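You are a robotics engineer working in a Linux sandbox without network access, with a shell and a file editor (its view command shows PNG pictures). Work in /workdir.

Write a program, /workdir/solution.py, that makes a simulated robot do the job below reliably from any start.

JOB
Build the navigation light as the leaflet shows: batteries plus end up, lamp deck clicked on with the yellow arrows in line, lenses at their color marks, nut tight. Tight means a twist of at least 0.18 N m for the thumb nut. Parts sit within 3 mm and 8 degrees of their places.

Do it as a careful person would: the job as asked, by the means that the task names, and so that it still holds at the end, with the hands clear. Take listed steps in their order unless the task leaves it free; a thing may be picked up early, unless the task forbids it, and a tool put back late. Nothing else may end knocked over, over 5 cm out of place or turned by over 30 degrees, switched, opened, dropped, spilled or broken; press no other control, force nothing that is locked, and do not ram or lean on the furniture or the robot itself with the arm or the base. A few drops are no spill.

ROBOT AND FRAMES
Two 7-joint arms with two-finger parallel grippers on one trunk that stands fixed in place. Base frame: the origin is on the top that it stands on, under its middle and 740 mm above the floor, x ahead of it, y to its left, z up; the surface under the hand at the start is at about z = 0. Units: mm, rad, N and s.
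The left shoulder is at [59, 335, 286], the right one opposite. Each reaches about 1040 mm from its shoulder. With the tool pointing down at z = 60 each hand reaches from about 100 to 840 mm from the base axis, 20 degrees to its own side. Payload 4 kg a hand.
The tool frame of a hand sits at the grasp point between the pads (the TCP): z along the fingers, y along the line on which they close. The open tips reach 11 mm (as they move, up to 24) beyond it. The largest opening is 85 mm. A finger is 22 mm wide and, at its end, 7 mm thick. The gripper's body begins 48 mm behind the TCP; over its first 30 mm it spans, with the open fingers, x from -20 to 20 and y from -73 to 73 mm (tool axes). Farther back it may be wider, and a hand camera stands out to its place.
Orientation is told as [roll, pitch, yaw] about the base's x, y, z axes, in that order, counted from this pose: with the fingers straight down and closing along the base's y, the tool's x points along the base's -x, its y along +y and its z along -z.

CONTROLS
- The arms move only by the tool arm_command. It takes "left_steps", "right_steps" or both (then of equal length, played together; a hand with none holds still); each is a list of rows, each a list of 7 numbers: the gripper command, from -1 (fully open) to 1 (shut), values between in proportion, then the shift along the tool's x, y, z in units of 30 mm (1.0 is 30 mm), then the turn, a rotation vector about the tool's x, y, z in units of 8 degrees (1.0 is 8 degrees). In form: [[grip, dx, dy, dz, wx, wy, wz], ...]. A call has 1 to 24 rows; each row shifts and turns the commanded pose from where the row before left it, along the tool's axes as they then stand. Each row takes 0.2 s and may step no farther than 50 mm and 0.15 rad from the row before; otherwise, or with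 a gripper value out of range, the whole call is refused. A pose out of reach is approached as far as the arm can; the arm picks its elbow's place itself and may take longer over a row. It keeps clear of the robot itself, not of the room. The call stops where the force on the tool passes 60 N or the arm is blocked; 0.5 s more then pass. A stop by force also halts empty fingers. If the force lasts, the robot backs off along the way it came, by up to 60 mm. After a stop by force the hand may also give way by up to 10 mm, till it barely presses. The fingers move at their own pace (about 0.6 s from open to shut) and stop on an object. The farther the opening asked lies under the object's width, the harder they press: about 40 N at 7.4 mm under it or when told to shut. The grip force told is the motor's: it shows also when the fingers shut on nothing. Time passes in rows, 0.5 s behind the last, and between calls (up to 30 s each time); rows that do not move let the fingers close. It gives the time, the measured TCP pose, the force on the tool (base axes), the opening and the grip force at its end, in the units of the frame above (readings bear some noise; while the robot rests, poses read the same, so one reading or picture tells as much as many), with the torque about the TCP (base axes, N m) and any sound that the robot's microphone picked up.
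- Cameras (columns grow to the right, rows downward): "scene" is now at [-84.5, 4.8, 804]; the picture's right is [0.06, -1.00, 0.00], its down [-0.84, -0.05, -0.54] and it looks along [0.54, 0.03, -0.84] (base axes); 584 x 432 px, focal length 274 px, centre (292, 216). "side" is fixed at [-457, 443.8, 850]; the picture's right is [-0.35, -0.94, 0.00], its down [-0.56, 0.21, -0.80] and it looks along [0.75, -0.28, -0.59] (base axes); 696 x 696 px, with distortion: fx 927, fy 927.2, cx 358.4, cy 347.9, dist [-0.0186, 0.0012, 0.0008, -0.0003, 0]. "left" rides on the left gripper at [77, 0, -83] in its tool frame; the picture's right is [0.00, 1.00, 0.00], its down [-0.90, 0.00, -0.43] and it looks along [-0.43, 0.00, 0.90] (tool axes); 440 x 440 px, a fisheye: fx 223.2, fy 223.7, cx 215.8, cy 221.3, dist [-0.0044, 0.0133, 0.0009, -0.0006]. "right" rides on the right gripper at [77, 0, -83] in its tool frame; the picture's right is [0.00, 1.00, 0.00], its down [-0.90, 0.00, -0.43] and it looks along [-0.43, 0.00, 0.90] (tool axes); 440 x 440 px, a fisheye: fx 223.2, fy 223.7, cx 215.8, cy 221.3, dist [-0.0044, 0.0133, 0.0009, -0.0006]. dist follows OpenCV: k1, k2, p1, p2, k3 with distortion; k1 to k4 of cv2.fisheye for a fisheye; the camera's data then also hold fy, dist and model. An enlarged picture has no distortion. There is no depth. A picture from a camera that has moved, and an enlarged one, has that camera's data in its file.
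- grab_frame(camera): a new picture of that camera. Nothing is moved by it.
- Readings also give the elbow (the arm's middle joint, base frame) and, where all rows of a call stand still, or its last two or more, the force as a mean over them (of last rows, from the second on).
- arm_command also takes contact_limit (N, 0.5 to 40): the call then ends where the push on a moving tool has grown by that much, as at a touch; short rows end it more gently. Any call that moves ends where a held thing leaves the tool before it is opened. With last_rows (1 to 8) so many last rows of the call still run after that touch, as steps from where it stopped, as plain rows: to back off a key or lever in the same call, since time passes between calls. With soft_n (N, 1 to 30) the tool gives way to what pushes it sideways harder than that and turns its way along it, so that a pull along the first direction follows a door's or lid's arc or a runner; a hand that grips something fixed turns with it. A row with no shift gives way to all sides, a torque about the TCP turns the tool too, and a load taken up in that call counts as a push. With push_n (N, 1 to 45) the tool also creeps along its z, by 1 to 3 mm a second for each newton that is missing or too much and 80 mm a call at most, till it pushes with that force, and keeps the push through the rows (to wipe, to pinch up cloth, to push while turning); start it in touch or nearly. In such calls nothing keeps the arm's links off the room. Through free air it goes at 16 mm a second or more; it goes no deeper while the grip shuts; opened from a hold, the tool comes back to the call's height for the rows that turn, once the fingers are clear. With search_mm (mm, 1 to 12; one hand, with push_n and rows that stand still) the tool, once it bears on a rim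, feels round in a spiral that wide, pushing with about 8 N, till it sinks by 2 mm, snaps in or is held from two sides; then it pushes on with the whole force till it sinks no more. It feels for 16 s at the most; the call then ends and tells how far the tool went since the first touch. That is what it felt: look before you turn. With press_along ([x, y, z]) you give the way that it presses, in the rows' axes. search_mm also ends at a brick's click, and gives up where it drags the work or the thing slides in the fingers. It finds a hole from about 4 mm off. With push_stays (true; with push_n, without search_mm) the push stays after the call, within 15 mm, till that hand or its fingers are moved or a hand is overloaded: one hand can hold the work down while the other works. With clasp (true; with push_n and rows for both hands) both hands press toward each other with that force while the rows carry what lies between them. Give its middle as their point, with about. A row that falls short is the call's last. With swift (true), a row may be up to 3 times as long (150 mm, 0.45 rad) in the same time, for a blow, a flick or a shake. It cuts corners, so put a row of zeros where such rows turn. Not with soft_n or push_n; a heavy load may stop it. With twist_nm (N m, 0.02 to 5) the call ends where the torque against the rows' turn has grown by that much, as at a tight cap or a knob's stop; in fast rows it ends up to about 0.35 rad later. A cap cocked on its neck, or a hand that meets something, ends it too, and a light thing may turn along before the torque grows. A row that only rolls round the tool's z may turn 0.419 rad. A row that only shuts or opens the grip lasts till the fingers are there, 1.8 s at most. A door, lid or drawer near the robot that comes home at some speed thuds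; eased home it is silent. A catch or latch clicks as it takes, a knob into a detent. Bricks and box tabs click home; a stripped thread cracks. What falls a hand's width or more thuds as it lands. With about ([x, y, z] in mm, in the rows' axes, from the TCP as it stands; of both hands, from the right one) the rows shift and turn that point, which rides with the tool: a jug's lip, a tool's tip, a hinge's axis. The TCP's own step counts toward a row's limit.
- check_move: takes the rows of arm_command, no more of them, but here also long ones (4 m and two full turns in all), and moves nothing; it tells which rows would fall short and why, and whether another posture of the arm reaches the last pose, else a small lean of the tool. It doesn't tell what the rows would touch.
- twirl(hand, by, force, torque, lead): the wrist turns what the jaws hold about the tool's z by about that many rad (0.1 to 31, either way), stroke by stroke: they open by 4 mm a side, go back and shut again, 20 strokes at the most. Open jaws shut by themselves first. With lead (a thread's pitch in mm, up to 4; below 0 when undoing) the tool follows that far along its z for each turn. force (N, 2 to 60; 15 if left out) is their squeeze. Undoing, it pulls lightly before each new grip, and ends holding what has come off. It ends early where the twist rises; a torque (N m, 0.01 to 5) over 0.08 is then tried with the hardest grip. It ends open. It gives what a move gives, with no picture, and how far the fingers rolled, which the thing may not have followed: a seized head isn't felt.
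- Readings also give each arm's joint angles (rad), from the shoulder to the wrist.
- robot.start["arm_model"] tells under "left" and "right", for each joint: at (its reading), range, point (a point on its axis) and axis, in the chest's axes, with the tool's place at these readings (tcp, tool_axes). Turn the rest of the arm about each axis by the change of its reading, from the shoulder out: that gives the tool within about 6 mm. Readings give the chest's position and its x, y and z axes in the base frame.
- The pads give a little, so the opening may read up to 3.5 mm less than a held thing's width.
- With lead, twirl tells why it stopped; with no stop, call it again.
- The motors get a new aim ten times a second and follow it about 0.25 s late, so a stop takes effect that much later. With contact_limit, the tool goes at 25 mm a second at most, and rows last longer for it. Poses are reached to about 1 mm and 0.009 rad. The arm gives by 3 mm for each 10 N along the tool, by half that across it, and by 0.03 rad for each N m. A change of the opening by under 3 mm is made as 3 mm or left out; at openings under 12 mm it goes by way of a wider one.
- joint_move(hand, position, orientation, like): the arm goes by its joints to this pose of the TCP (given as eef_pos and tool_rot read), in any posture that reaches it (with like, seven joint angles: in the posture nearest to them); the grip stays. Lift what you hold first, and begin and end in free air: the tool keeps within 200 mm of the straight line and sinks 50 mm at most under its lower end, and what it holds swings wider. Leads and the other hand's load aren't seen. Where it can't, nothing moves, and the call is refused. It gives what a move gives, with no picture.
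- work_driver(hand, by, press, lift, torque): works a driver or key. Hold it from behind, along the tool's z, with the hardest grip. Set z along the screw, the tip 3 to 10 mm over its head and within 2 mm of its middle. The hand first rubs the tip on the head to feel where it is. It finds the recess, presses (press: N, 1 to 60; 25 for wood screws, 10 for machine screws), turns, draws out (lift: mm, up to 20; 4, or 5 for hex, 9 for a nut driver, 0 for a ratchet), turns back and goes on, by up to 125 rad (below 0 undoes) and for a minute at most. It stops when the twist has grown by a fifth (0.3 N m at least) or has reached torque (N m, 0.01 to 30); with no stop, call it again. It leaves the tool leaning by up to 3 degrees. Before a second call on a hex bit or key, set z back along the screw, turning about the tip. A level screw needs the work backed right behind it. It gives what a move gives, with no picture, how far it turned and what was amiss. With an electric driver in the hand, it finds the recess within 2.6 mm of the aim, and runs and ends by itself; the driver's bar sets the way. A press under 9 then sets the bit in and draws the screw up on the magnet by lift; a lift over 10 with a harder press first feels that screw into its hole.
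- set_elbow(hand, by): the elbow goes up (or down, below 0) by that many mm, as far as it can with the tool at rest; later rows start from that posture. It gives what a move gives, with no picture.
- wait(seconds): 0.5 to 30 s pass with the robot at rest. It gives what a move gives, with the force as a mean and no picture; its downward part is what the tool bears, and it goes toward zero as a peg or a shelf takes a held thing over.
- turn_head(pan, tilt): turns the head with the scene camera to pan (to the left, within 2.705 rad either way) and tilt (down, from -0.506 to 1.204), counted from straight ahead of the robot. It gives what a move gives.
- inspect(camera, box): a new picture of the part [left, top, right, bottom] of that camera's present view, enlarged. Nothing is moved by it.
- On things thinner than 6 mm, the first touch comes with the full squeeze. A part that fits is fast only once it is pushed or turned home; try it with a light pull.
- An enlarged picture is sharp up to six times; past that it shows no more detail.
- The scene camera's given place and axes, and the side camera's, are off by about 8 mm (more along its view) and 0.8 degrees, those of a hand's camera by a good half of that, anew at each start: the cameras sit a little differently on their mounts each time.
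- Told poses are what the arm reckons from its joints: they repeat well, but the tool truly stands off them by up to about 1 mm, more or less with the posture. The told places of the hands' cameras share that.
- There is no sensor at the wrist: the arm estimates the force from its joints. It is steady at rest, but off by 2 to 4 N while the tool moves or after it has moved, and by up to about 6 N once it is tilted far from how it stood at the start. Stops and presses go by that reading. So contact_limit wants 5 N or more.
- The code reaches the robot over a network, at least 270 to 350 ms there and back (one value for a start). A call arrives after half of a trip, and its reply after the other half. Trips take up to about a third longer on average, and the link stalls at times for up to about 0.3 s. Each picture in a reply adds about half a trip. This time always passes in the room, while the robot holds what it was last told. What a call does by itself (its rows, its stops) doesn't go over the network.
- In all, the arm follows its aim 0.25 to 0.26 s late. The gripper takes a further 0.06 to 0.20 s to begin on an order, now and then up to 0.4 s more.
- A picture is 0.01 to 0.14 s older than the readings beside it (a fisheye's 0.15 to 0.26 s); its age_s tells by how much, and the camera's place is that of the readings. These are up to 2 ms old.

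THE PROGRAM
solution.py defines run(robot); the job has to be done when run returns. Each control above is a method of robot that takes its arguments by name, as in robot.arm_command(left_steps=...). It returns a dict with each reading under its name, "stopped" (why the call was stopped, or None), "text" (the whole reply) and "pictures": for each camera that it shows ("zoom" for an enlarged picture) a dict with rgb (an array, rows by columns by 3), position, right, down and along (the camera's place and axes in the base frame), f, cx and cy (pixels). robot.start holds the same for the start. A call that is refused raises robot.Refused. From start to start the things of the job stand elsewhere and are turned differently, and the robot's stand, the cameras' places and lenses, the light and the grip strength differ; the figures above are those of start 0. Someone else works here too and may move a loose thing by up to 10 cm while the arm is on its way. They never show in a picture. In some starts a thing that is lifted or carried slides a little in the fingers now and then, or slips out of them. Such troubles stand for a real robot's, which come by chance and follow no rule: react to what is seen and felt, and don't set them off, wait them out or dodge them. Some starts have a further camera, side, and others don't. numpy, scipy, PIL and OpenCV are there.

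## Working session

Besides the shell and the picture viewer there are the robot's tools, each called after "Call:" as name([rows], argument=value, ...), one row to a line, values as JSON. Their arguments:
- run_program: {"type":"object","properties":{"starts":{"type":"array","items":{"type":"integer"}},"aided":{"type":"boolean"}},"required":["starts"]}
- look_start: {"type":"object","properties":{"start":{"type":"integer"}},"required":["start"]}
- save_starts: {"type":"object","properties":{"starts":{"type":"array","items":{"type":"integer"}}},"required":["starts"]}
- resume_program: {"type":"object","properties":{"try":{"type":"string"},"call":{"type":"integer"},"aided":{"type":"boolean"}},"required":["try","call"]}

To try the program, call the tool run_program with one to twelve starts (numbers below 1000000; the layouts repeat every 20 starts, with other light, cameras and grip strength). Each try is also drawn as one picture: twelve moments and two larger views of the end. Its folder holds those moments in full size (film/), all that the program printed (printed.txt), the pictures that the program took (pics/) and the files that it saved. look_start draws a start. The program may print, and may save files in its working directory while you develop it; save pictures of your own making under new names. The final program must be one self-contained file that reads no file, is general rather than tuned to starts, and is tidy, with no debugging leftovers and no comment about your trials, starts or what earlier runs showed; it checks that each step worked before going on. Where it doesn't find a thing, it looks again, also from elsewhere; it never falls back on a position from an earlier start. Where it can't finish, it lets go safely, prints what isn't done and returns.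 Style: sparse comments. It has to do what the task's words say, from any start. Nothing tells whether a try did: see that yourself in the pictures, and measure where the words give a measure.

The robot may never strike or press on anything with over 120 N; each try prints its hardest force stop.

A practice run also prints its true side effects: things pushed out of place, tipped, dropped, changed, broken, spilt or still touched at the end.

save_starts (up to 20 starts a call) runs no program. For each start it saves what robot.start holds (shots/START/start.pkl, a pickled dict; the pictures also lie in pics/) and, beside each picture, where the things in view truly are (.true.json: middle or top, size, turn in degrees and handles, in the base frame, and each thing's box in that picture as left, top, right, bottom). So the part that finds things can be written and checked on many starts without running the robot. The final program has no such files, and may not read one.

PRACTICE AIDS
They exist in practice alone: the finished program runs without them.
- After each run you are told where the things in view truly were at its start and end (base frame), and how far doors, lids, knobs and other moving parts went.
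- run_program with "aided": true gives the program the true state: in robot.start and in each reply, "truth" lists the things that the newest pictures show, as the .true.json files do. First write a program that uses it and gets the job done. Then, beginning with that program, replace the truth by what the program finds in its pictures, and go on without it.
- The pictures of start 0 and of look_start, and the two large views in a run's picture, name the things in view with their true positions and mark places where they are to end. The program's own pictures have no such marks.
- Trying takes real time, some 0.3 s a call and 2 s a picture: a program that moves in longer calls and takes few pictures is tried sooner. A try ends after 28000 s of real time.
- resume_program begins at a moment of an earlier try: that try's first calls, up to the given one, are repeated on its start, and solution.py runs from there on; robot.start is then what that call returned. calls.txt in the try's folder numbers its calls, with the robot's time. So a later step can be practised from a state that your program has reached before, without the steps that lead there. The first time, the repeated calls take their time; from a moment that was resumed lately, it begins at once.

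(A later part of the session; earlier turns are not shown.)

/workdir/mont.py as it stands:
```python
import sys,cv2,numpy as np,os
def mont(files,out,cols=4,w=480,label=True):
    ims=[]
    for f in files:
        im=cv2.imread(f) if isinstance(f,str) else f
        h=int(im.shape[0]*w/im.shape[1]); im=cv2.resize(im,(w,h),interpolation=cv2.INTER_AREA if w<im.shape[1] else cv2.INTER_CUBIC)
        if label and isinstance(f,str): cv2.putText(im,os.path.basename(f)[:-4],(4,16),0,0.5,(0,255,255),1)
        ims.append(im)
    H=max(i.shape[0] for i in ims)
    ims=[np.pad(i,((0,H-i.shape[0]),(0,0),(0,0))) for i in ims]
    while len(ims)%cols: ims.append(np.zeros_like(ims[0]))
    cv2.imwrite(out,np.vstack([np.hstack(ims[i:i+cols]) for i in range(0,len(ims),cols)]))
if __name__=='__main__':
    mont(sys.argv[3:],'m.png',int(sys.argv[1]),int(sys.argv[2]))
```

Call:
run_program(starts=[112,113,114,115,116,117,118,119,120,121,122,102])

```text
start 112: the program ran to its end; ended at 874 s after 393 calls; force stops 0; side effects: none; picture: runs/043_start112/film.png
truly, at the start (base frame, mm): light base middle [275.0, -317.0, 22.0], turned -99.0 degrees; battery middle [359.0, 72.0, 25.0], turned 162.0 degrees; battery middle [412.0, 27.0, 25.0], turned -90.0 degrees; battery middle [473.0, 169.0, 25.0], turned 106.0 degrees; battery middle [450.0, -77.0, 25.0], turned 87.0 degrees; seal ring middle [594.0, 344.0, 4.0], turned 95.0 degrees; lamp ring middle [275.0, 59.0, 10.0], turned -19.0 degrees; lens segment middle [489.0, -68.0, 18.0], turned 150.0 degrees; lens segment middle [188.0, 113.0, 18.0], turned -67.0 degrees; lens segment middle [317.0, 275.0, 18.0], turned -179.0 degrees; lid middle [350.0, -42.0, 8.0], turned -154.0 degrees; lamp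 deck middle [311.0, -160.0, 32.0], turned 151.0 degrees; thumb nut middle [403.0, -271.0, 8.0], turned 174.0 degrees; navigation light leaflet middle [631.0, -64.0, 133.0], turned -91.0 degrees; cell block middle [420.0, 168.0, 9.0], turned -90.0 degrees
truly, at the end (base frame, mm): light base middle [275.0, -319.0, 22.0], turned -103.0 degrees; battery middle [262.0, -326.0, 43.0], turned 55.0 degrees; battery middle [282.0, -331.0, 43.0], turned -103.0 degrees; battery middle [286.0, -312.0, 43.0], turned 115.0 degrees; battery middle [267.0, -308.0, 43.0], turned 9.0 degrees; seal ring middle [275.0, -319.0, 28.0], turned -48.0 degrees; lamp ring middle [274.0, -319.0, 90.0], turned -51.0 degrees; lens segment middle [289.0, -305.0, 92.0], turned 44.0 degrees; lens segment middle [281.0, -339.0, 92.0], turned -69.0 degrees; lens segment middle [255.0, -315.0, 92.0], turned 167.0 degrees; lid middle [274.0, -319.0, 116.0], turned 152.0 degrees; lamp deck middle [275.0, -319.0, 84.0], turned -102.0 degrees; thumb nut middle [275.0, -319.0, 131.0], turned 85.0 degrees

start 113: the program ran to its end; ended at 868 s after 405 calls; force stops 0; side effects: none; picture: runs/043_start113/film.png
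truly, at the start (base frame, mm): light base middle [329.0, -84.0, 22.0], turned 178.0 degrees; battery middle [73.0, 100.0, 25.0], turned 40.0 degrees; battery middle [434.0, -52.0, 25.0], turned -48.0 degrees; battery middle [268.0, -193.0, 25.0], turned -151.0 degrees; battery middle [291.0, 5.0, 25.0], turned -80.0 degrees; seal ring middle [291.0, 112.0, 4.0], turned 72.0 degrees; lamp ring middle [364.0, -237.0, 10.0], turned 152.0 degrees; lens segment middle [239.0, -23.0, 18.0], turned 51.0 degrees; lens segment middle [206.0, 36.0, 18.0], turned 138.0 degrees; lens segment middle [180.0, 198.0, 18.0], turned -151.0 degrees; lid middle [295.0, -279.0, 8.0], turned 160.0 degrees; lamp deck middle [179.0, -175.0, 32.0], turned 107.0 degrees; thumb nut middle [433.0, -244.0, 8.0], turned -150.0 degrees; cell block middle [370.0, 118.0, 9.0], turned -90.0 degrees; navigation light leaflet middle [599.0, 38.0, 133.0], turned -81.0 degrees
truly, at the end (base frame, mm): light base middle [333.0, -82.0, 22.0], turned 166.0 degrees; battery middle [322.0, -89.0, 43.0], turned -129.0 degrees; battery middle [341.0, -93.0, 43.0], turned -47.0 degrees; battery middle [345.0, -74.0, 43.0], turned -140.0 degrees; battery middle [326.0, -70.0, 43.0], turned -39.0 degrees; seal ring middle [333.0, -82.0, 28.0], turned 10.0 degrees; lamp ring middle [334.0, -82.0, 90.0], turned 168.0 degrees; lens segment middle [348.0, -97.0, 92.0], turned -48.0 degrees; lens segment middle [313.0, -88.0, 92.0], turned -161.0 degrees; lens segment middle [337.0, -62.0, 92.0], turned 79.0 degrees; lid middle [333.0, -81.0, 116.0], turned 176.0 degrees; lamp deck middle [333.0, -82.0, 84.0], turned 167.0 degrees; thumb nut middle [333.0, -82.0, 131.0], turned 152.0 degrees

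start 114: the program ran to its end; ended at 899 s after 381 calls; force stops 0; side effects: none; picture: runs/043_start114/film.png
truly, at the start (base frame, mm): light base middle [216.0, 106.0, 22.0], turned 6.0 degrees; battery middle [419.0, 378.0, 25.0], turned 84.0 degrees; battery middle [165.0, 8.0, 25.0], turned -118.0 degrees; battery middle [296.0, 82.0, 25.0], turned -90.0 degrees; battery middle [190.0, 272.0, 25.0], turned 87.0 degrees; seal ring middle [128.0, 238.0, 4.0], turned -171.0 degrees; lamp ring middle [463.0, -104.0, 10.0], turned -176.0 degrees; lens segment middle [196.0, 498.0, 18.0], turned 161.0 degrees; lens segment middle [291.0, 385.0, 18.0], turned 136.0 degrees; lens segment middle [388.0, 175.0, 18.0], turned -23.0 degrees; lid middle [47.0, -133.0, 8.0], turned 171.0 degrees; lamp deck middle [323.0, -44.0, 32.0], turned 102.0 degrees; thumb nut middle [206.0, -135.0, 8.0], turned 127.0 degrees; navigation light leaflet middle [551.0, 140.0, 133.0], turned -93.0 degrees; cell block middle [320.0, 268.0, 9.0], turned -90.0 degrees
truly, at the end (base frame, mm): light base middle [216.0, 106.0, 22.0], turned 6.0 degrees; battery middle [227.0, 98.0, 43.0], turned -15.0 degrees; battery middle [225.0, 118.0, 43.0], turned -107.0 degrees; battery middle [207.0, 96.0, 43.0], turned -139.0 degrees; battery middle [204.0, 115.0, 43.0], turned -152.0 degrees; seal ring middle [215.0, 108.0, 42.0], turned -171.0 degrees; lamp ring middle [463.0, -104.0, 10.0], turned -176.0 degrees; lens segment middle [196.0, 498.0, 18.0], turned 161.0 degrees; lens segment middle [291.0, 385.0, 18.0], turned 136.0 degrees; lens segment middle [388.0, 175.0, 18.0], turned -23.0 degrees; lid middle [47.0, -133.0, 8.0], turned 171.0 degrees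; lamp deck middle [323.0, -44.0, 32.0], turned 102.0 degrees; thumb nut middle [206.0, -135.0, 8.0], turned 127.0 degrees
Not built in: seal ring, lamp deck, lamp ring, white lens, green lens, red lens, lid, thumb nut. Why: the seal ring is nowhere to be seen.

start 115: the program ran to its end; ended at 911 s after 403 calls; force stops 0; side effects: none; picture: runs/043_start115/film.png
truly, at the start (base frame, mm): light base middle [270.0, -2.0, 22.0], turned 90.0 degrees; battery middle [369.0, -134.0, 25.0], turned -72.0 degrees; battery middle [253.0, 297.0, 25.0], turned -70.0 degrees; battery middle [197.0, 92.0, 25.0], turned -159.0 degrees; battery middle [235.0, 75.0, 25.0], turned 92.0 degrees; seal ring middle [291.0, -174.0, 4.0], turned -179.0 degrees; lamp ring middle [398.0, 23.0, 10.0], turned 37.0 degrees; lens segment middle [404.0, -26.0, 18.0], turned 53.0 degrees; lens segment middle [83.0, 195.0, 18.0], turned 16.0 degrees; lens segment middle [406.0, 131.0, 18.0], turned -36.0 degrees; lid middle [129.0, -21.0, 8.0], turned 20.0 degrees; lamp deck middle [132.0, -196.0, 32.0], turned -147.0 degrees; thumb nut middle [305.0, -272.0, 8.0], turned 33.0 degrees; navigation light leaflet middle [562.0, -107.0, 133.0], turned -94.0 degrees; cell block middle [320.0, 168.0, 9.0], turned -90.0 degrees
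truly, at the end (base frame, mm): light base middle [268.0, 0.0, 22.0], turned 82.0 degrees; battery middle [260.0, 11.0, 43.0], turned 15.0 degrees; battery middle [275.0, -11.0, 43.0], turned -44.0 degrees; battery middle [279.0, 7.0, 43.0], turned 178.0 degrees; battery middle [257.0, -8.0, 43.0], turned 8.0 degrees; seal ring middle [268.0, 0.0, 28.0], turned 177.0 degrees; lamp ring middle [267.0, 0.0, 90.0], turned 11.0 degrees; lens segment middle [254.0, -16.0, 92.0], turned -132.0 degrees; lens segment middle [259.0, 20.0, 92.0], turned 114.0 degrees; lens segment middle [287.0, -3.0, 92.0], turned -8.0 degrees; lid middle [268.0, -1.0, 116.0], turned -30.0 degrees; lamp deck middle [268.0, 0.0, 84.0], turned 82.0 degrees; thumb nut middle [268.0, 0.0, 131.0], turned 8.0 degrees

start 116: the program ran to its end; ended at 873 s after 418 calls; force stops 0; side effects: none; picture: runs/043_start116/film.png
truly, at the start (base frame, mm): light base middle [364.0, -65.0, 22.0], turned -174.0 degrees; battery middle [369.0, 118.0, 25.0], turned -160.0 degrees; battery middle [103.0, -104.0, 25.0], turned 13.0 degrees; battery middle [168.0, 217.0, 25.0], turned 69.0 degrees; battery middle [399.0, 164.0, 25.0], turned 154.0 degrees; seal ring middle [195.0, 83.0, 4.0], turned -21.0 degrees; lamp ring middle [250.0, -366.0, 10.0], turned 83.0 degrees; lens segment middle [386.0, 295.0, 18.0], turned 131.0 degrees; lens segment middle [236.0, 166.0, 18.0], turned 155.0 degrees; lens segment middle [335.0, 357.0, 18.0], turned 126.0 degrees; lid middle [94.0, -211.0, 8.0], turned -170.0 degrees; lamp deck middle [226.0, -102.0, 32.0], turned 177.0 degrees; thumb nut middle [295.0, -209.0, 8.0], turned -19.0 degrees; navigation light leaflet middle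 [565.0, 23.0, 133.0], turned -95.0 degrees; cell block middle [320.0, 168.0, 9.0], turned -90.0 degrees
truly, at the end (base frame, mm): light base middle [363.0, -62.0, 22.0], turned 179.0 degrees; battery middle [352.0, -72.0, 43.0], turned 163.0 degrees; battery middle [372.0, -72.0, 43.0], turned -35.0 degrees; battery middle [354.0, -52.0, 43.0], turned -179.0 degrees; battery middle [373.0, -53.0, 43.0], turned 96.0 degrees; seal ring middle [363.0, -62.0, 28.0], turned -33.0 degrees; lamp ring middle [363.0, -62.0, 90.0], turned 51.0 degrees; lens segment middle [379.0, -75.0, 92.0], turned -37.0 degrees; lens segment middle [344.0, -72.0, 92.0], turned -150.0 degrees; lens segment middle [364.0, -42.0, 92.0], turned 86.0 degrees; lid middle [363.0, -62.0, 116.0], turned -163.0 degrees; lamp deck middle [363.0, -62.0, 84.0], turned 177.0 degrees; thumb nut middle [363.0, -62.0, 131.0], turned -85.0 degrees

start 117: the program ran to its end; ended at 857 s after 397 calls; force stops 0; side effects: none; picture: runs/043_start117/film.png
truly, at the start (base frame, mm): light base middle [315.0, -29.0, 22.0], turned 92.0 degrees; battery middle [415.0, -16.0, 25.0], turned 23.0 degrees; battery middle [397.0, -99.0, 25.0], turned -17.0 degrees; battery middle [193.0, -10.0, 25.0], turned 77.0 degrees; battery middle [341.0, 236.0, 25.0], turned -60.0 degrees; seal ring middle [231.0, 84.0, 4.0], turned -12.0 degrees; lamp ring middle [358.0, -168.0, 10.0], turned 40.0 degrees; lens segment middle [420.0, 189.0, 18.0], turned 179.0 degrees; lens segment middle [345.0, 309.0, 18.0], turned -147.0 degrees; lens segment middle [252.0, 197.0, 18.0], turned -147.0 degrees; lid middle [205.0, -321.0, 8.0], turned 70.0 degrees; lamp deck middle [116.0, -51.0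, 32.0], turned -1.0 degrees; thumb nut middle [375.0, -214.0, 8.0], turned -149.0 degrees; navigation light leaflet middle [593.0, -3.0, 133.0], turned -86.0 degrees; cell block middle [370.0, 118.0, 9.0], turned -90.0 degrees
truly, at the end (base frame, mm): light base middle [316.0, -27.0, 22.0], turned 92.0 degrees; battery middle [306.0, -38.0, 43.0], turned 10.0 degrees; battery middle [326.0, -17.0, 43.0], turned -11.0 degrees; battery middle [327.0, -37.0, 43.0], turned -26.0 degrees; battery middle [306.0, -18.0, 43.0], turned -123.0 degrees; seal ring middle [317.0, -27.0, 28.0], turned -29.0 degrees; lamp ring middle [316.0, -27.0, 90.0], turned 64.0 degrees; lens segment middle [305.0, -45.0, 92.0], turned -122.0 degrees; lens segment middle [304.0, -9.0, 92.0], turned 126.0 degrees; lens segment middle [335.0, -27.0, 92.0], turned 0.0 degrees; lid middle [316.0, -27.0, 116.0], turned 131.0 degrees; lamp deck middle [316.0, -27.0, 84.0], turned 92.0 degrees; thumb nut middle [316.0, -27.0, 131.0], turned 166.0 degrees

start 118: the program ran to its end; ended at 1028 s after 442 calls; force stops 0; side effects: none; picture: runs/043_start118/film.png
truly, at the start (base frame, mm): light base middle [259.0, -53.0, 22.0], turned -76.0 degrees; battery middle [383.0, 290.0, 25.0], turned 0.0 degrees; battery middle [368.0, 14.0, 25.0], turned 113.0 degrees; battery middle [434.0, 22.0, 25.0], turned 134.0 degrees; battery middle [208.0, 366.0, 25.0], turned 57.0 degrees; seal ring middle [292.0, 303.0, 4.0], turned 108.0 degrees; lamp ring middle [245.0, -245.0, 10.0], turned 67.0 degrees; lens segment middle [291.0, 74.0, 18.0], turned -25.0 degrees; lens segment middle [422.0, 401.0, 18.0], turned -135.0 degrees; lens segment middle [271.0,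 200.0, 18.0], turned 106.0 degrees; lid middle [381.0, -229.0, 8.0], turned -173.0 degrees; lamp deck middle [61.0, -124.0, 32.0], turned -160.0 degrees; thumb nut middle [275.0, -355.0, 8.0], turned 130.0 degrees; navigation light leaflet middle [593.0, 87.0, 133.0], turned -97.0 degrees; cell block middle [370.0, 168.0, 9.0], turned -90.0 degrees
truly, at the end (base frame, mm): light base middle [259.0, -52.0, 22.0], turned -77.0 degrees; battery middle [267.0, -40.0, 43.0], turned -163.0 degrees; battery middle [248.0, -45.0, 43.0], turned 121.0 degrees; battery middle [271.0, -60.0, 43.0], turned -178.0 degrees; battery middle [252.0, -63.0, 43.0], turned 34.0 degrees; seal ring middle [259.0, -52.0, 28.0], turned 38.0 degrees; lamp ring middle [260.0, -52.0, 90.0], turned 94.0 degrees; lens segment middle [267.0, -33.0, 92.0], turned 68.0 degrees; lens segment middle [274.0, -68.0, 92.0], turned -45.0 degrees; lens segment middle [240.0, -56.0, 92.0], turned -169.0 degrees; lid middle [259.0, -51.0, 116.0], turned 139.0 degrees; lamp deck middle [259.0, -52.0, 84.0], turned -78.0 degrees; thumb nut middle [259.0, -52.0, 132.0], turned 61.0 degrees

start 119: the program ran to its end; ended at 846 s after 406 calls; force stops 0; side effects: none; picture: runs/043_start119/film.png
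truly, at the start (base frame, mm): light base middle [340.0, -67.0, 22.0], turned -103.0 degrees; battery middle [341.0, 286.0, 25.0], turned -42.0 degrees; battery middle [368.0, 245.0, 25.0], turned -168.0 degrees; battery middle [120.0, 37.0, 25.0], turned 122.0 degrees; battery middle [435.0, 69.0, 25.0], turned -18.0 degrees; seal ring middle [198.0, -108.0, 4.0], turned -2.0 degrees; lamp ring middle [453.0, -6.0, 10.0], turned 40.0 degrees; lens segment middle [456.0, -151.0, 18.0], turned 81.0 degrees; lens segment middle [169.0, 16.0, 18.0], turned 152.0 degrees; lens segment middle [281.0, 66.0, 18.0], turned -20.0 degrees; lid middle [337.0, -348.0, 8.0], turned 8.0 degrees; lamp deck middle [283.0, -218.0, 32.0], turned -158.0 degrees; thumb nut middle [376.0, -163.0, 8.0], turned -65.0 degrees; cell block middle [370.0, 118.0, 9.0], turned -90.0 degrees; navigation light leaflet middle [613.0, -32.0, 133.0], turned -88.0 degrees
truly, at the end (base frame, mm): light base middle [343.0, -66.0, 22.0], turned -119.0 degrees; battery middle [330.0, -69.0, 43.0], turned -86.0 degrees; battery middle [357.0, -62.0, 43.0], turned 47.0 degrees; battery middle [346.0, -79.0, 43.0], turned 68.0 degrees; battery middle [339.0, -52.0, 43.0], turned -52.0 degrees; seal ring middle [342.0, -66.0, 28.0], turned -8.0 degrees; lamp ring middle [343.0, -65.0, 90.0], turned 9.0 degrees; lens segment middle [362.0, -56.0, 92.0], turned 27.0 degrees; lens segment middle [344.0, -87.0, 92.0], turned -86.0 degrees; lens segment middle [326.0, -55.0, 92.0], turned 149.0 degrees; lid middle [343.0, -66.0, 116.0], turned 79.0 degrees; lamp deck middle [343.0, -66.0, 84.0], turned -119.0 degrees; thumb nut middle [343.0, -66.0, 131.0], turned -150.0 degrees

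start 120: the program ran to its end; ended at 1004 s after 481 calls; force stops 0; side effects: none; picture: runs/043_start120/film.png
truly, at the start (base frame, mm): light base middle [557.0, 161.0, 22.0], turned 114.0 degrees; battery middle [396.0, 3.0, 25.0], turned -11.0 degrees; battery middle [756.0, -29.0, 25.0], turned 156.0 degrees; battery middle [524.0, 8.0, 25.0], turned 29.0 degrees; battery middle [686.0, 19.0, 25.0], turned 74.0 degrees; seal ring middle [701.0, 159.0, 4.0], turned -117.0 degrees; lamp ring middle [362.0, 139.0, 10.0], turned 105.0 degrees; lens segment middle [755.0, -111.0, 18.0], turned -101.0 degrees; lens segment middle [554.0, -134.0, 18.0], turned -154.0 degrees; lens segment middle [627.0, -164.0, 18.0], turned -112.0 degrees; lid middle [466.0, -116.0, 8.0], turned 13.0 degrees; lamp deck middle [223.0, 103.0, 32.0], turned 115.0 degrees; thumb nut middle [235.0, -69.0, 8.0], turned 94.0 degrees; navigation light leaflet middle [479.0, -318.0, 133.0], turned 178.0 degrees; cell block middle [618.0, -70.0, 9.0], turned -180.0 degrees
truly, at the end (base frame, mm): light base middle [556.0, 161.0, 22.0], turned 110.0 degrees; battery middle [569.0, 156.0, 43.0], turned -76.0 degrees; battery middle [544.0, 167.0, 43.0], turned 91.0 degrees; battery middle [551.0, 149.0, 43.0], turned 14.0 degrees; battery middle [562.0, 174.0, 43.0], turned 19.0 degrees; seal ring middle [556.0, 161.0, 28.0], turned -98.0 degrees; lamp ring middle [556.0, 161.0, 90.0], turned 124.0 degrees; lens segment middle [552.0, 141.0, 92.0], turned -104.0 degrees; lens segment middle [539.0, 174.0, 92.0], turned 144.0 degrees; lens segment middle [575.0, 168.0, 92.0], turned 20.0 degrees; lid middle [557.0, 161.0, 116.0], turned 53.0 degrees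; lamp deck middle [556.0, 161.0, 84.0], turned 111.0 degrees; thumb nut middle [556.0, 161.0, 131.0], turned 43.0 degrees

start 121: the program ran to its end; ended at 984 s after 455 calls; force stops 0; side effects: none; picture: runs/043_start121/film.png
truly, at the start (base frame, mm): light base middle [123.0, 55.0, 22.0], turned 2.0 degrees; battery middle [280.0, 10.0, 25.0], turned -66.0 degrees; battery middle [171.0, 257.0, 25.0], turned 42.0 degrees; battery middle [430.0, 40.0, 25.0], turned 90.0 degrees; battery middle [231.0, 430.0, 25.0], turned -85.0 degrees; seal ring middle [306.0, -70.0, 4.0], turned -85.0 degrees; lamp ring middle [433.0, 81.0, 10.0], turned 122.0 degrees; lens segment middle [317.0, 80.0, 18.0], turned -129.0 degrees; lens segment middle [245.0, 178.0, 18.0], turned 68.0 degrees; lens segment middle [334.0, 388.0, 18.0], turned -56.0 degrees; lid middle [71.0, -221.0, 8.0], turned 92.0 degrees; lamp deck middle [168.0, -109.0, 32.0], turned 136.0 degrees; thumb nut middle [317.0, -144.0, 8.0], turned 42.0 degrees; navigation light leaflet middle [580.0, 107.0, 133.0], turned -92.0 degrees; cell block middle [320.0, 218.0, 9.0], turned -90.0 degrees
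truly, at the end (base frame, mm): light base middle [421.0, -226.0, 22.0], turned 19.0 degrees; battery middle [415.0, -238.0, 43.0], turned -141.0 degrees; battery middle [408.0, -220.0, 43.0], turned 177.0 degrees; battery middle [427.0, -213.0, 43.0], turned 95.0 degrees; battery middle [433.0, -232.0, 43.0], turned -50.0 degrees; seal ring middle [421.0, -225.0, 28.0], turned -155.0 degrees; lamp ring middle [421.0, -226.0, 90.0], turned 113.0 degrees; lens segment middle [401.0, -221.0, 92.0], turned 165.0 degrees; lens segment middle [434.0, -209.0, 92.0], turned 54.0 degrees; lens segment middle [427.0, -245.0, 92.0], turned -72.0 degrees; lid middle [421.0, -226.0, 116.0], turned 80.0 degrees; lamp deck middle [421.0, -226.0, 84.0], turned 20.0 degrees; thumb nut middle [421.0, -226.0, 131.0], turned -42.0 degrees

start 122: the program ran to its end; ended at 901 s after 429 calls; force stops 0; side effects: none; picture: runs/043_start122/film.png
truly, at the start (base frame, mm): light base middle [284.0, 115.0, 22.0], turned -40.0 degrees; battery middle [271.0, 216.0, 25.0], turned -79.0 degrees; battery middle [543.0, 392.0, 25.0], turned -130.0 degrees; battery middle [360.0, -2.0, 25.0], turned -171.0 degrees; battery middle [255.0, -87.0, 25.0], turned 13.0 degrees; seal ring middle [444.0, -13.0, 4.0], turned 73.0 degrees; lamp ring middle [296.0, -11.0, 10.0], turned -86.0 degrees; lens segment middle [496.0, 74.0, 18.0], turned 127.0 degrees; lens segment middle [530.0, 224.0, 18.0], turned 38.0 degrees; lens segment middle [490.0, 291.0, 18.0], turned -69.0 degrees; lid middle [285.0, -175.0, 8.0], turned 19.0 degrees; lamp deck middle [167.0, -182.0, 32.0], turned -36.0 degrees; thumb nut middle [426.0, -258.0, 8.0], turned -48.0 degrees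; cell block middle [420.0, 168.0, 9.0], turned -90.0 degrees; navigation light leaflet middle [651.0, -92.0, 133.0], turned -92.0 degrees
truly, at the end (base frame, mm): light base middle [289.0, 119.0, 22.0], turned -42.0 degrees; battery middle [288.0, 133.0, 43.0], turned -105.0 degrees; battery middle [303.0, 120.0, 43.0], turned 73.0 degrees; battery middle [290.0, 106.0, 43.0], turned -157.0 degrees; battery middle [275.0, 119.0, 43.0], turned 137.0 degrees; seal ring middle [289.0, 119.0, 28.0], turned 99.0 degrees; lamp ring middle [289.0, 119.0, 90.0], turned -77.0 degrees; lens segment middle [284.0, 140.0, 92.0], turned 103.0 degrees; lens segment middle [310.0, 115.0, 92.0], turned -9.0 degrees; lens segment middle [275.0, 105.0, 92.0], turned -135.0 degrees; lid middle [289.0, 119.0, 116.0], turned 24.0 degrees; lamp deck middle [289.0, 119.0, 84.0], turned -42.0 degrees; thumb nut middle [289.0, 119.0, 131.0], turned -178.0 degrees

start 102: the program ran to its end; ended at 885 s after 398 calls; force stops 0; side effects: none; picture: runs/043_start102/film.png
truly, at the start (base frame, mm): light base middle [284.0, 115.0, 22.0], turned -40.0 degrees; battery middle [272.0, 216.0, 25.0], turned -79.0 degrees; battery middle [544.0, 392.0, 25.0], turned -130.0 degrees; battery middle [360.0, -2.0, 25.0], turned -171.0 degrees; battery middle [255.0, -87.0, 25.0], turned 13.0 degrees; seal ring middle [444.0, -13.0, 4.0], turned 73.0 degrees; lamp ring middle [296.0, -11.0, 10.0], turned -86.0 degrees; lens segment middle [496.0, 73.0, 18.0], turned 127.0 degrees; lens segment middle [530.0, 223.0, 18.0], turned 37.0 degrees; lens segment middle [490.0, 291.0, 18.0], turned -69.0 degrees; lid middle [285.0, -175.0, 8.0], turned 19.0 degrees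; lamp deck middle [167.0, -182.0, 32.0], turned -36.0 degrees; thumb nut middle [426.0, -258.0, 8.0], turned -48.0 degrees; navigation light leaflet middle [651.0, -92.0, 133.0], turned -92.0 degrees; cell block middle [420.0, 168.0, 9.0], turned -90.0 degrees
truly, at the end (base frame, mm): light base middle [288.0, 115.0, 22.0], turned -47.0 degrees; battery middle [289.0, 130.0, 43.0], turned -111.0 degrees; battery middle [302.0, 115.0, 43.0], turned 68.0 degrees; battery middle [288.0, 102.0, 43.0], turned -163.0 degrees; battery middle [275.0, 116.0, 43.0], turned 131.0 degrees; seal ring middle [288.0, 115.0, 28.0], turned 94.0 degrees; lamp ring middle [288.0, 115.0, 90.0], turned -80.0 degrees; lens segment middle [285.0, 136.0, 92.0], turned 98.0 degrees; lens segment middle [309.0, 109.0, 92.0], turned -14.0 degrees; lens segment middle [274.0, 102.0, 92.0], turned -138.0 degrees; lid middle [288.0, 115.0, 116.0], turned 40.0 degrees; lamp deck middle [288.0, 115.0, 84.0], turned -47.0 degrees; thumb nut middle [288.0, 115.0, 131.0], turned -115.0 degrees
```

```bash
cd /workdir; python dev/sum.py 043 | grep -v ' pick ' | cut -c1-180; grep -n -A60 -m1 'pick seal' runs/043_start114/log.txt | cut -c1-190
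```

```text
== 043_start102 END 885.1 1189 214 
  seal ['q0.84 z37.1 t16.8', 'q0.97 z25.0 t2.6', 'snap@-2.0'] 
  nut h6.3 h6.3 2.3 2.29 1.65 0.35 0.35 0.05 
  conf .90 .83 .71 .82 .77 .30 .48 .78 .58 .64 .83 .75 
  low ['#286 red lens 0.56']
== 043_start112 END 874.2 1182 215 
  seal ['q1.05 z25.2 t1.9', 'snap@0.4'] 
  nut h6.0 h6.0 2.3 2.3 2.29 0.51 0.88 0.13 
  conf .89 .97 .97 .75 .78 .42 .77 .55 .46 .77 .80 
  low []
== 043_start113 END 867.6 1129 214 
  #175 search lamp deck [ 185.4  -173.67   31.75]
  seal ['q0.96 z34.1 t10.8', 'q1.05 z25.1 t2.8', 'snap@-1.3'] 
  nut h6.4 h6.4 2.3 2.26 0.51 0.27 1.0 
  conf .91 .88 .88 .68 .79 .35 .80 .54 .61 .85 .77 
  low ['#175 lamp deck 0.43', '#181 lamp deck 0.47']
== 043_start114 END 898.5 953 213 Not built in: seal ring, lamp deck, lamp ring, white lens, green lens, red lens, lid, thumb nut. Why: the seal ring is nowhere to be seen.

  #55 search red lens None
  #197 search base [214.9  106.5   34.25]
  #224 search base [217.31 107.31  34.25]
  #231 SETBACK the seal ring missed the base
  #231 search seal ring [214.9  106.5   34.25]
  #314 SETBACK the seal ring is nowhere to be seen
  #314 search seal ring [214.9  106.5   34.25]
  #378 SETBACK the seal ring is nowhere to be seen
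  #378 GAVE UP the seal ring is nowhere to be seen
  seal ['q0.00 z24.2 t0.0', 'q0.00 z24.2 t0.0'] 
  nut  
  conf .85 .86 .72 .77 
  low ['#81 battery 0.55', '#197 base 0.46', '#224 base 0.49']
== 043_start115 END 910.5 1197 214 
  seal ['q0.91 z34.7 t11.5', 'q0.86 z25.2 t3.3', 'snap@-3.4'] 
  nut h6.6 h6.5 2.3 2.28 0.15 0.34 0.29 
  conf .89 .89 .78 .50 .84 .36 .81 .59 .58 .74 .78 
  low []
== 043_start116 END 873.0 1174 214 
  seal ['q0.92 z24.8 t3.1', 'snap@-0.8'] 
  nut h6.1 h6.1 2.29 2.3 2.15 0.38 0.16 0.44 
  conf .88 .90 .82 .85 .78 .47 .78 .59 .60 .72 .74 
  low ['#164 lamp deck 0.52']
== 043_start117 END 856.7 1144 214 
  seal ['q0.87 z24.9 t2.3', 'snap@-0.9'] 
  nut h6.1 h6.0 2.3 2.3 2.3 0.61 0.3 0.35 
  conf .94 .92 .88 .77 .79 .38 .75 .62 .55 .82 .78 
  low []
== 043_start118 END 1027.8 1366 214 
  #258 MISSED green lens
  #342 stopped in row 6 (left hand): the held thing left the tool; the commanded pose is now the measured one 
  #342 SETBACK the thumb nut slipped out of the hand
  #343 search thumb nut [355.31  14.52  51.8 ]
  seal ['q0.98 z24.7 t2.5', 'snap@-1.2'] 
  nut h6.1 h6.0 2.3 2.3 1.81 0.33 0.12 0.15 
  conf .84 .89 .75 .47 .69 .39 .73 .54 .51 .78 .76 
  low ['#309 base 0.53']
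== 043_start119 END 846.1 1123 214 
  #309 SETBACK the fingers missed the lid
  #310 search lid [ 336.96 -347.54    8.2 ]
  seal ['q1.00 z24.7 t2.5', 'snap@-0.9'] 
  nut h6.1 h6.1 2.3 2.3 2.25 0.31 0.19 0.34 
  conf .94 .87 .81 .70 .75 .44 .72 .58 .57 .78 .78 
  low ['#310 lid 0.00']
== 043_start120 END 1004.3 1253 213 
  #179 search lamp deck [226.42 105.41  31.75]
  #285 search green lens [ 553.37 -130.34   17.9 ]
  #337 stopped (left hand): the held thing left the tool; the commanded pose is now the measured one heard: thud | stopped (left hand): t
  #337 heard: thud 
  #337 SETBACK the red lens slipped out of the hand
  #338 search red lens [354.91   8.59  90.  ]
  #399 lid FEEL at 23.3
  #411 stopped in row 4 (left hand): the held thing left the tool; the commanded pose is now the measured one 
  #411 SETBACK the thumb nut slipped out of the hand
  #411 search thumb nut [235.02 -67.93   7.5 ]
  seal ['q0.95 z25.0 t2.1', 'snap@-1.2'] 
  nut h10.5 h6.1 2.3 2.3 2.04 0.53 0.17 0.22 
  conf .95 .00 .84 .58 .78 .47 .76 .63 .57 .81 .78 
  low ['#179 lamp deck 0.47', '#185 lamp deck 0.49', '#285 green lens 0.43', '#291 green lens 0.44']
== 043_start121 END 984.3 1331 214 
  #334 stopped in row 1 (left hand): the arm was blocked (arm near the robot's body); the commanded pose is now the m stops so far: 1
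  #335 SETBACK the fingers met something over the lid
  #389 thumb nut FEEL at 10.8
  seal ['q0.82 z24.9 t2.5', 'snap@0.2'] 
  nut h10.9 h5.7 2.3 2.3 2.3 1.15 1.51 0.47 0.07 0.09 
  conf .90 .84 .79 .56 .77 .36 .74 .50 .66 .72 .76 
  low ['#354 base 0.57']
== 043_start122 END 900.7 1218 213 
  #263 white lens FEEL at 4.6
  seal ['q0.85 z34.2 t10.2', 'q0.94 z25.4 t2.4', 'snap@-0.5'] 
  nut h5.8 h5.8 2.3 2.3 2.3 1.28 2.03 0.39 0.21 1.06 
  conf .91 .90 .85 .78 .74 .41 .71 .53 .51 .83 .79 
  low ['#298 red lens 0.56']
190:pick seal ring right True cost 1.38 tool (144.2 216.4 26.5|y30.0 t0.0) goal (216.8 107.6 24.2|y96.0 t0.0)
191-  #175 [357.0] joint l  p[510.7, 328.8, 643.6] r[0.274, 0.752, -2.754] F[1.2, 0.8, 0.3] Tz-0.42 w20.3/0.0  
192-  #176 [360.0] joint r  p[490.7, 42.7, 450.1] r[0.389, -0.059, -0.736] F[-1.2, 1.6, 0.7] Tz-0.3 w20.3/0.0  
193-  #177 [362.8] joint r  p[143.5, 215.8, 111.5] r[-0.002, -0.004, 0.522] F[-0.8, 0.2, 2.7] Tz-0.1 w20.3/0.0  
194-  #178 [364.0] arm_c r  p[144.2, 216.6, 111.2] r[0.0, -0.004, 0.52] F[-0.8, 0.0, 2.3] Tz-0.2 w24.6/0.1  
195-   measure seal ring 0.91 (127.3 237.3 -0.0|y0.0 t0.0) was (130.6 239.8 0.0|y0.0 t0.0) 
196-  #180 [366.1] arm_c r  p[141.6, 214.6, 58.1] r[0.002, 0.003, 0.525] F[-1.1, -0.2, 2.0] Tz-0.22 w24.6/0.0  
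197-  #181 [368.3] arm_c r {'contact_limit': 9} p[140.9, 213.9, 25.9] r[0.002, 0.003, 0.527] F[-2.3, 1.1, 2.4] Tz0.03 w24.6/0.0  
198-  #182 [369.7] arm_c r  p[140.9, 213.9, 25.9] r[0.002, 0.003, 0.527] F[-2.6, 0.7, 2.5] Tz0.04 w6.6/41.9  
199-  #183 [371.5] arm_c r  p[141.1, 214.0, 116.5] r[0.002, 0.003, 0.527] F[-0.8, -1.0, 0.8] Tz-0.35 w6.6/42.4  
200-  #184 [373.5] joint r  p[296.9, 116.6, 116.1] r[0.002, 0.0, 0.456] F[-3.0, 1.2, 2.3] Tz-0.1 w6.6/42.0  
201-   measure base 0.65 (214.9 106.5 -0.0|y95.6 t0.0) was (216.8 107.6 -0.0|y96.0 t0.0) 
202-   grip seal ring q0.77 [0.7 0.7 0.1|0.0 -0.0 -0.1] 
203-   grip seal ring q0.86 [0.6 0.6 -0.2|-0.1 -3.1 -0.7] 
204-  #187 [377.5] arm_c r  p[227.3, 82.0, 116.0] r[0.005, 0.005, 0.455] F[-0.5, 0.5, 1.0] Tz-0.19 w6.6/42.5  
205-  #188 [378.5] arm_c r  p[227.0, 83.4, 98.8] r[0.005, 0.009, 0.456] F[-0.8, 0.0, 1.4] Tz-0.09 w6.6/42.5  
206-  #189 [379.7] arm_c r {'contact_limit': 9} p[226.7, 83.1, 92.9] r[0.005, 0.009, 0.456] F[-1.1, 0.3, 1.9] Tz-0.03 w6.6/42.5  
207-  #190 [380.8] arm_c r  p[226.9, 83.8, 99.1] r[0.005, 0.007, 0.456] F[-0.6, -1.0, 0.1] Tz-0.12 w6.6/42.8  
208-  #191 [381.9] arm_c r {'contact_limit': 9} p[226.8, 82.9, 92.4] r[0.005, 0.009, 0.456] F[-0.8, 0.0, 1.3] Tz-0.08 w6.6/42.4  
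209-  #192 [383.0] arm_c r  p[226.9, 84.1, 99.4] r[0.005, 0.007, 0.456] F[-0.7, -0.4, 0.6] Tz-0.17 w6.6/42.1  
210-  #193 [384.4] arm_c r {'contact_limit': 9} p[226.9, 83.0, 92.5] r[0.005, 0.009, 0.456] F[0.0, -0.8, 1.5] Tz-0.08 w6.6/41.6  
211-  #194 [385.4] arm_c r  p[227.2, 84.6, 99.9] r[0.005, 0.007, 0.454] F[0.4, 0.1, 1.2] Tz-0.12 w6.6/42.7  
212-  #195 [386.6] arm_c r {'contact_limit': 9} p[227.0, 83.4, 92.8] r[0.005, 0.009, 0.455] F[0.4, 0.2, 2.3] Tz0.02 w6.6/42.8  
213-  #196 [387.9] arm_c r  p[227.2, 84.7, 93.7] r[0.005, 0.007, 0.455] F[0.4, 0.4, 1.6] Tz-0.04 w14.0/0.1  
214-  #197 [389.5] arm_c r  p[227.2, 84.6, 139.1] r[0.007, 0.007, 0.453] F[-0.7, 0.3, 0.0] Tz-0.2 w14.0/0.1  
215-   measure base 0.46 (215.1 106.6 -0.0|y95.7 t0.0) was (214.9 106.5 -0.0|y95.6 t0.0) 
216-search base [214.9  106.5   34.25]
217-  #200 [397.9] joint r  p[192.5, 145.1, 250.6] r[0.002, 0.0, -1.049] F[0.2, -0.7, 0.6] Tz-0.04 w14.0/0.0  
218-  #202 [408.7] joint r  p[237.5, 67.3, 249.7] r[-0.002, 0.0, 2.093] F[-1.2, -0.1, 1.7] Tz-0.1 w14.0/0.1  
219-  #204 [414.1] joint r  p[510.6, -329.1, 642.9] r[-0.744, -0.304, 1.262] F[-2.5, 0.7, -1.1] Tz-0.25 w14.0/0.1  
220-   seen cell block 0.96 (323.8 268.4 0.0|y89.2 t0.0) was (323.8 268.4 0.0|y89.2 t0.0)
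221-   seen lid 0.95 (44.8 -131.1 -0.0|y0.0 t0.0) was (44.8 -131.1 -0.0|y0.0 t0.0)
222-   seen thumb nut 0.94 (204.6 -135.0 0.0|y-0.0 t0.0) was (204.6 -135.0 0.0|y-0.0 t0.0)
223-   seen lamp deck 0.85 (270.6 -48.4 30.4|y3.7 t88.5) was (270.6 -48.4 30.4|y3.8 t88.5)
224-   seen white lens 0.79 (372.7 181.7 0.0|y-23.9 t0.0) was (372.7 181.7 0.0|y-23.8 t0.0)
225-   seen green lens 0.72 (311.5 371.3 -0.0|y134.9 t0.0) was (311.5 371.3 -0.0|y134.9 t0.0)
226-   seen lamp ring 0.70 (461.3 -106.7 -0.0|y-0.0 t0.0) was (461.3 -106.7 -0.0|y-0.0 t0.0)
227-   seen base 0.63 (217.3 107.3 -0.0|y95.4 t0.0) was None
228-   seal q0.00 (0.0 0.0 24.2|y0.0 t0.0) 
229-  #224 [461.2] joint r  p[197.0, 105.0, 158.0] r[0.003, -0.002, -3.023] F[-0.2, -0.7, 0.9] Tz-0.07 w14.0/0.0  
230-   measure base 0.49 (215.6 106.2 -0.0|y95.8 t0.0) was (217.3 107.3 -0.0|y95.4 t0.0) 
231-search base [217.31 107.31  34.25]
232-  #227 [472.5] joint r  p[178.4, 130.1, 249.8] r[0.004, 0.0, -0.527] F[-0.8, -0.4, 0.2] Tz-0.04 w14.0/0.0  
233-  #229 [484.8] joint r  p[239.5, 68.6, 250.3] r[-0.002, -0.002, 2.098] F[-0.4, -0.5, 2.2] Tz-0.1 w14.0/0.0  
234-  #231 [490.3] joint r  p[510.6, -329.6, 643.9] r[-0.742, -0.304, 1.258] F[-4.6, 1.6, -0.5] Tz-0.35 w14.0/0.0  
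235-   seen lid 0.95 (44.8 -131.1 -0.0|y0.0 t0.0) was (44.8 -131.1 -0.0|y0.0 t0.0)
236-   seen cell block 0.95 (323.8 268.4 0.0|y89.2 t0.0) was (323.8 268.4 0.0|y89.2 t0.0)
237-   seen thumb nut 0.93 (204.6 -135.0 0.0|y-0.0 t0.0) was (204.6 -135.0 0.0|y-0.0 t0.0)
238-   seen lamp deck 0.85 (270.6 -48.3 30.4|y3.8 t88.5) was (270.6 -48.4 30.4|y3.7 t88.5)
239-   seen white lens 0.78 (372.7 181.7 0.0|y-24.0 t0.0) was (372.7 181.7 0.0|y-23.9 t0.0)
240-   seen green lens 0.72 (311.6 371.3 -0.0|y134.9 t0.0) was (311.5 371.3 -0.0|y134.9 t0.0)
241-   seen lamp ring 0.71 (461.3 -106.7 -0.0|y-0.0 t0.0) was (461.3 -106.7 -0.0|y-0.0 t0.0)
242-   seen base 0.63 (217.3 107.3 -0.0|y95.3 t0.0) was None
243-   seal q0.00 (-0.0 0.0 24.2|y-0.0 t0.0) 
244-SETBACK the seal ring missed the base
245-search seal ring [214.9  106.5   34.25]
246-  #251 [538.0] joint l  p[192.0, 68.0, 249.9] r[-0.005, 0.0, 1.047] F[0.0, 0.1, 1.6] Tz-0.03 w20.3/0.0  
247-  #253 [544.9] joint l  p[260.0, 106.1, 250.4] r[0.0, -0.001, 3.14] F[-0.5, 0.7, 1.3] Tz-0.02 w20.3/0.1  
248-  #255 [548.6] joint l  p[509.8, 328.4, 643.4] r[0.644, 0.499, -2.136] F[-0.2, 1.2, 2.0] Tz-0.53 w20.3/0.1  
249-   seen cell block 0.95 (323.8 268.4 0.0|y89.2 t0.0) was (323.8 268.4 0.0|y89.2 t0.0)
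250-   seen lid 0.95 (44.8 -131.1 -0.0|y0.0 t0.0) was (44.8 -131.1 -0.0|y0.0 t0.0)
```

```bash
cd /workdir; ls runs/043_start114 | grep -E '^o(18|19|2[0-5])' | grep -v scene; python mont.py 4 420 $(ls runs/043_start114/o{18,19,20,22,25}*.jpg | grep -v scene | head -12)
```

```text
o185_right_measure.jpg
o186_right_grip.jpg
o198_right_measure.jpg
o199_right_stock.jpg
o201_right_stock.jpg
o203_right_stock.jpg
o223_right_seal.jpg
o225_right_measure.jpg
o226_right_stock.jpg
o228_right_stock.jpg
o230_right_stock.jpg
o250_right_seal.jpg
o252_left_stock.jpg
o254_left_stock.jpg
```

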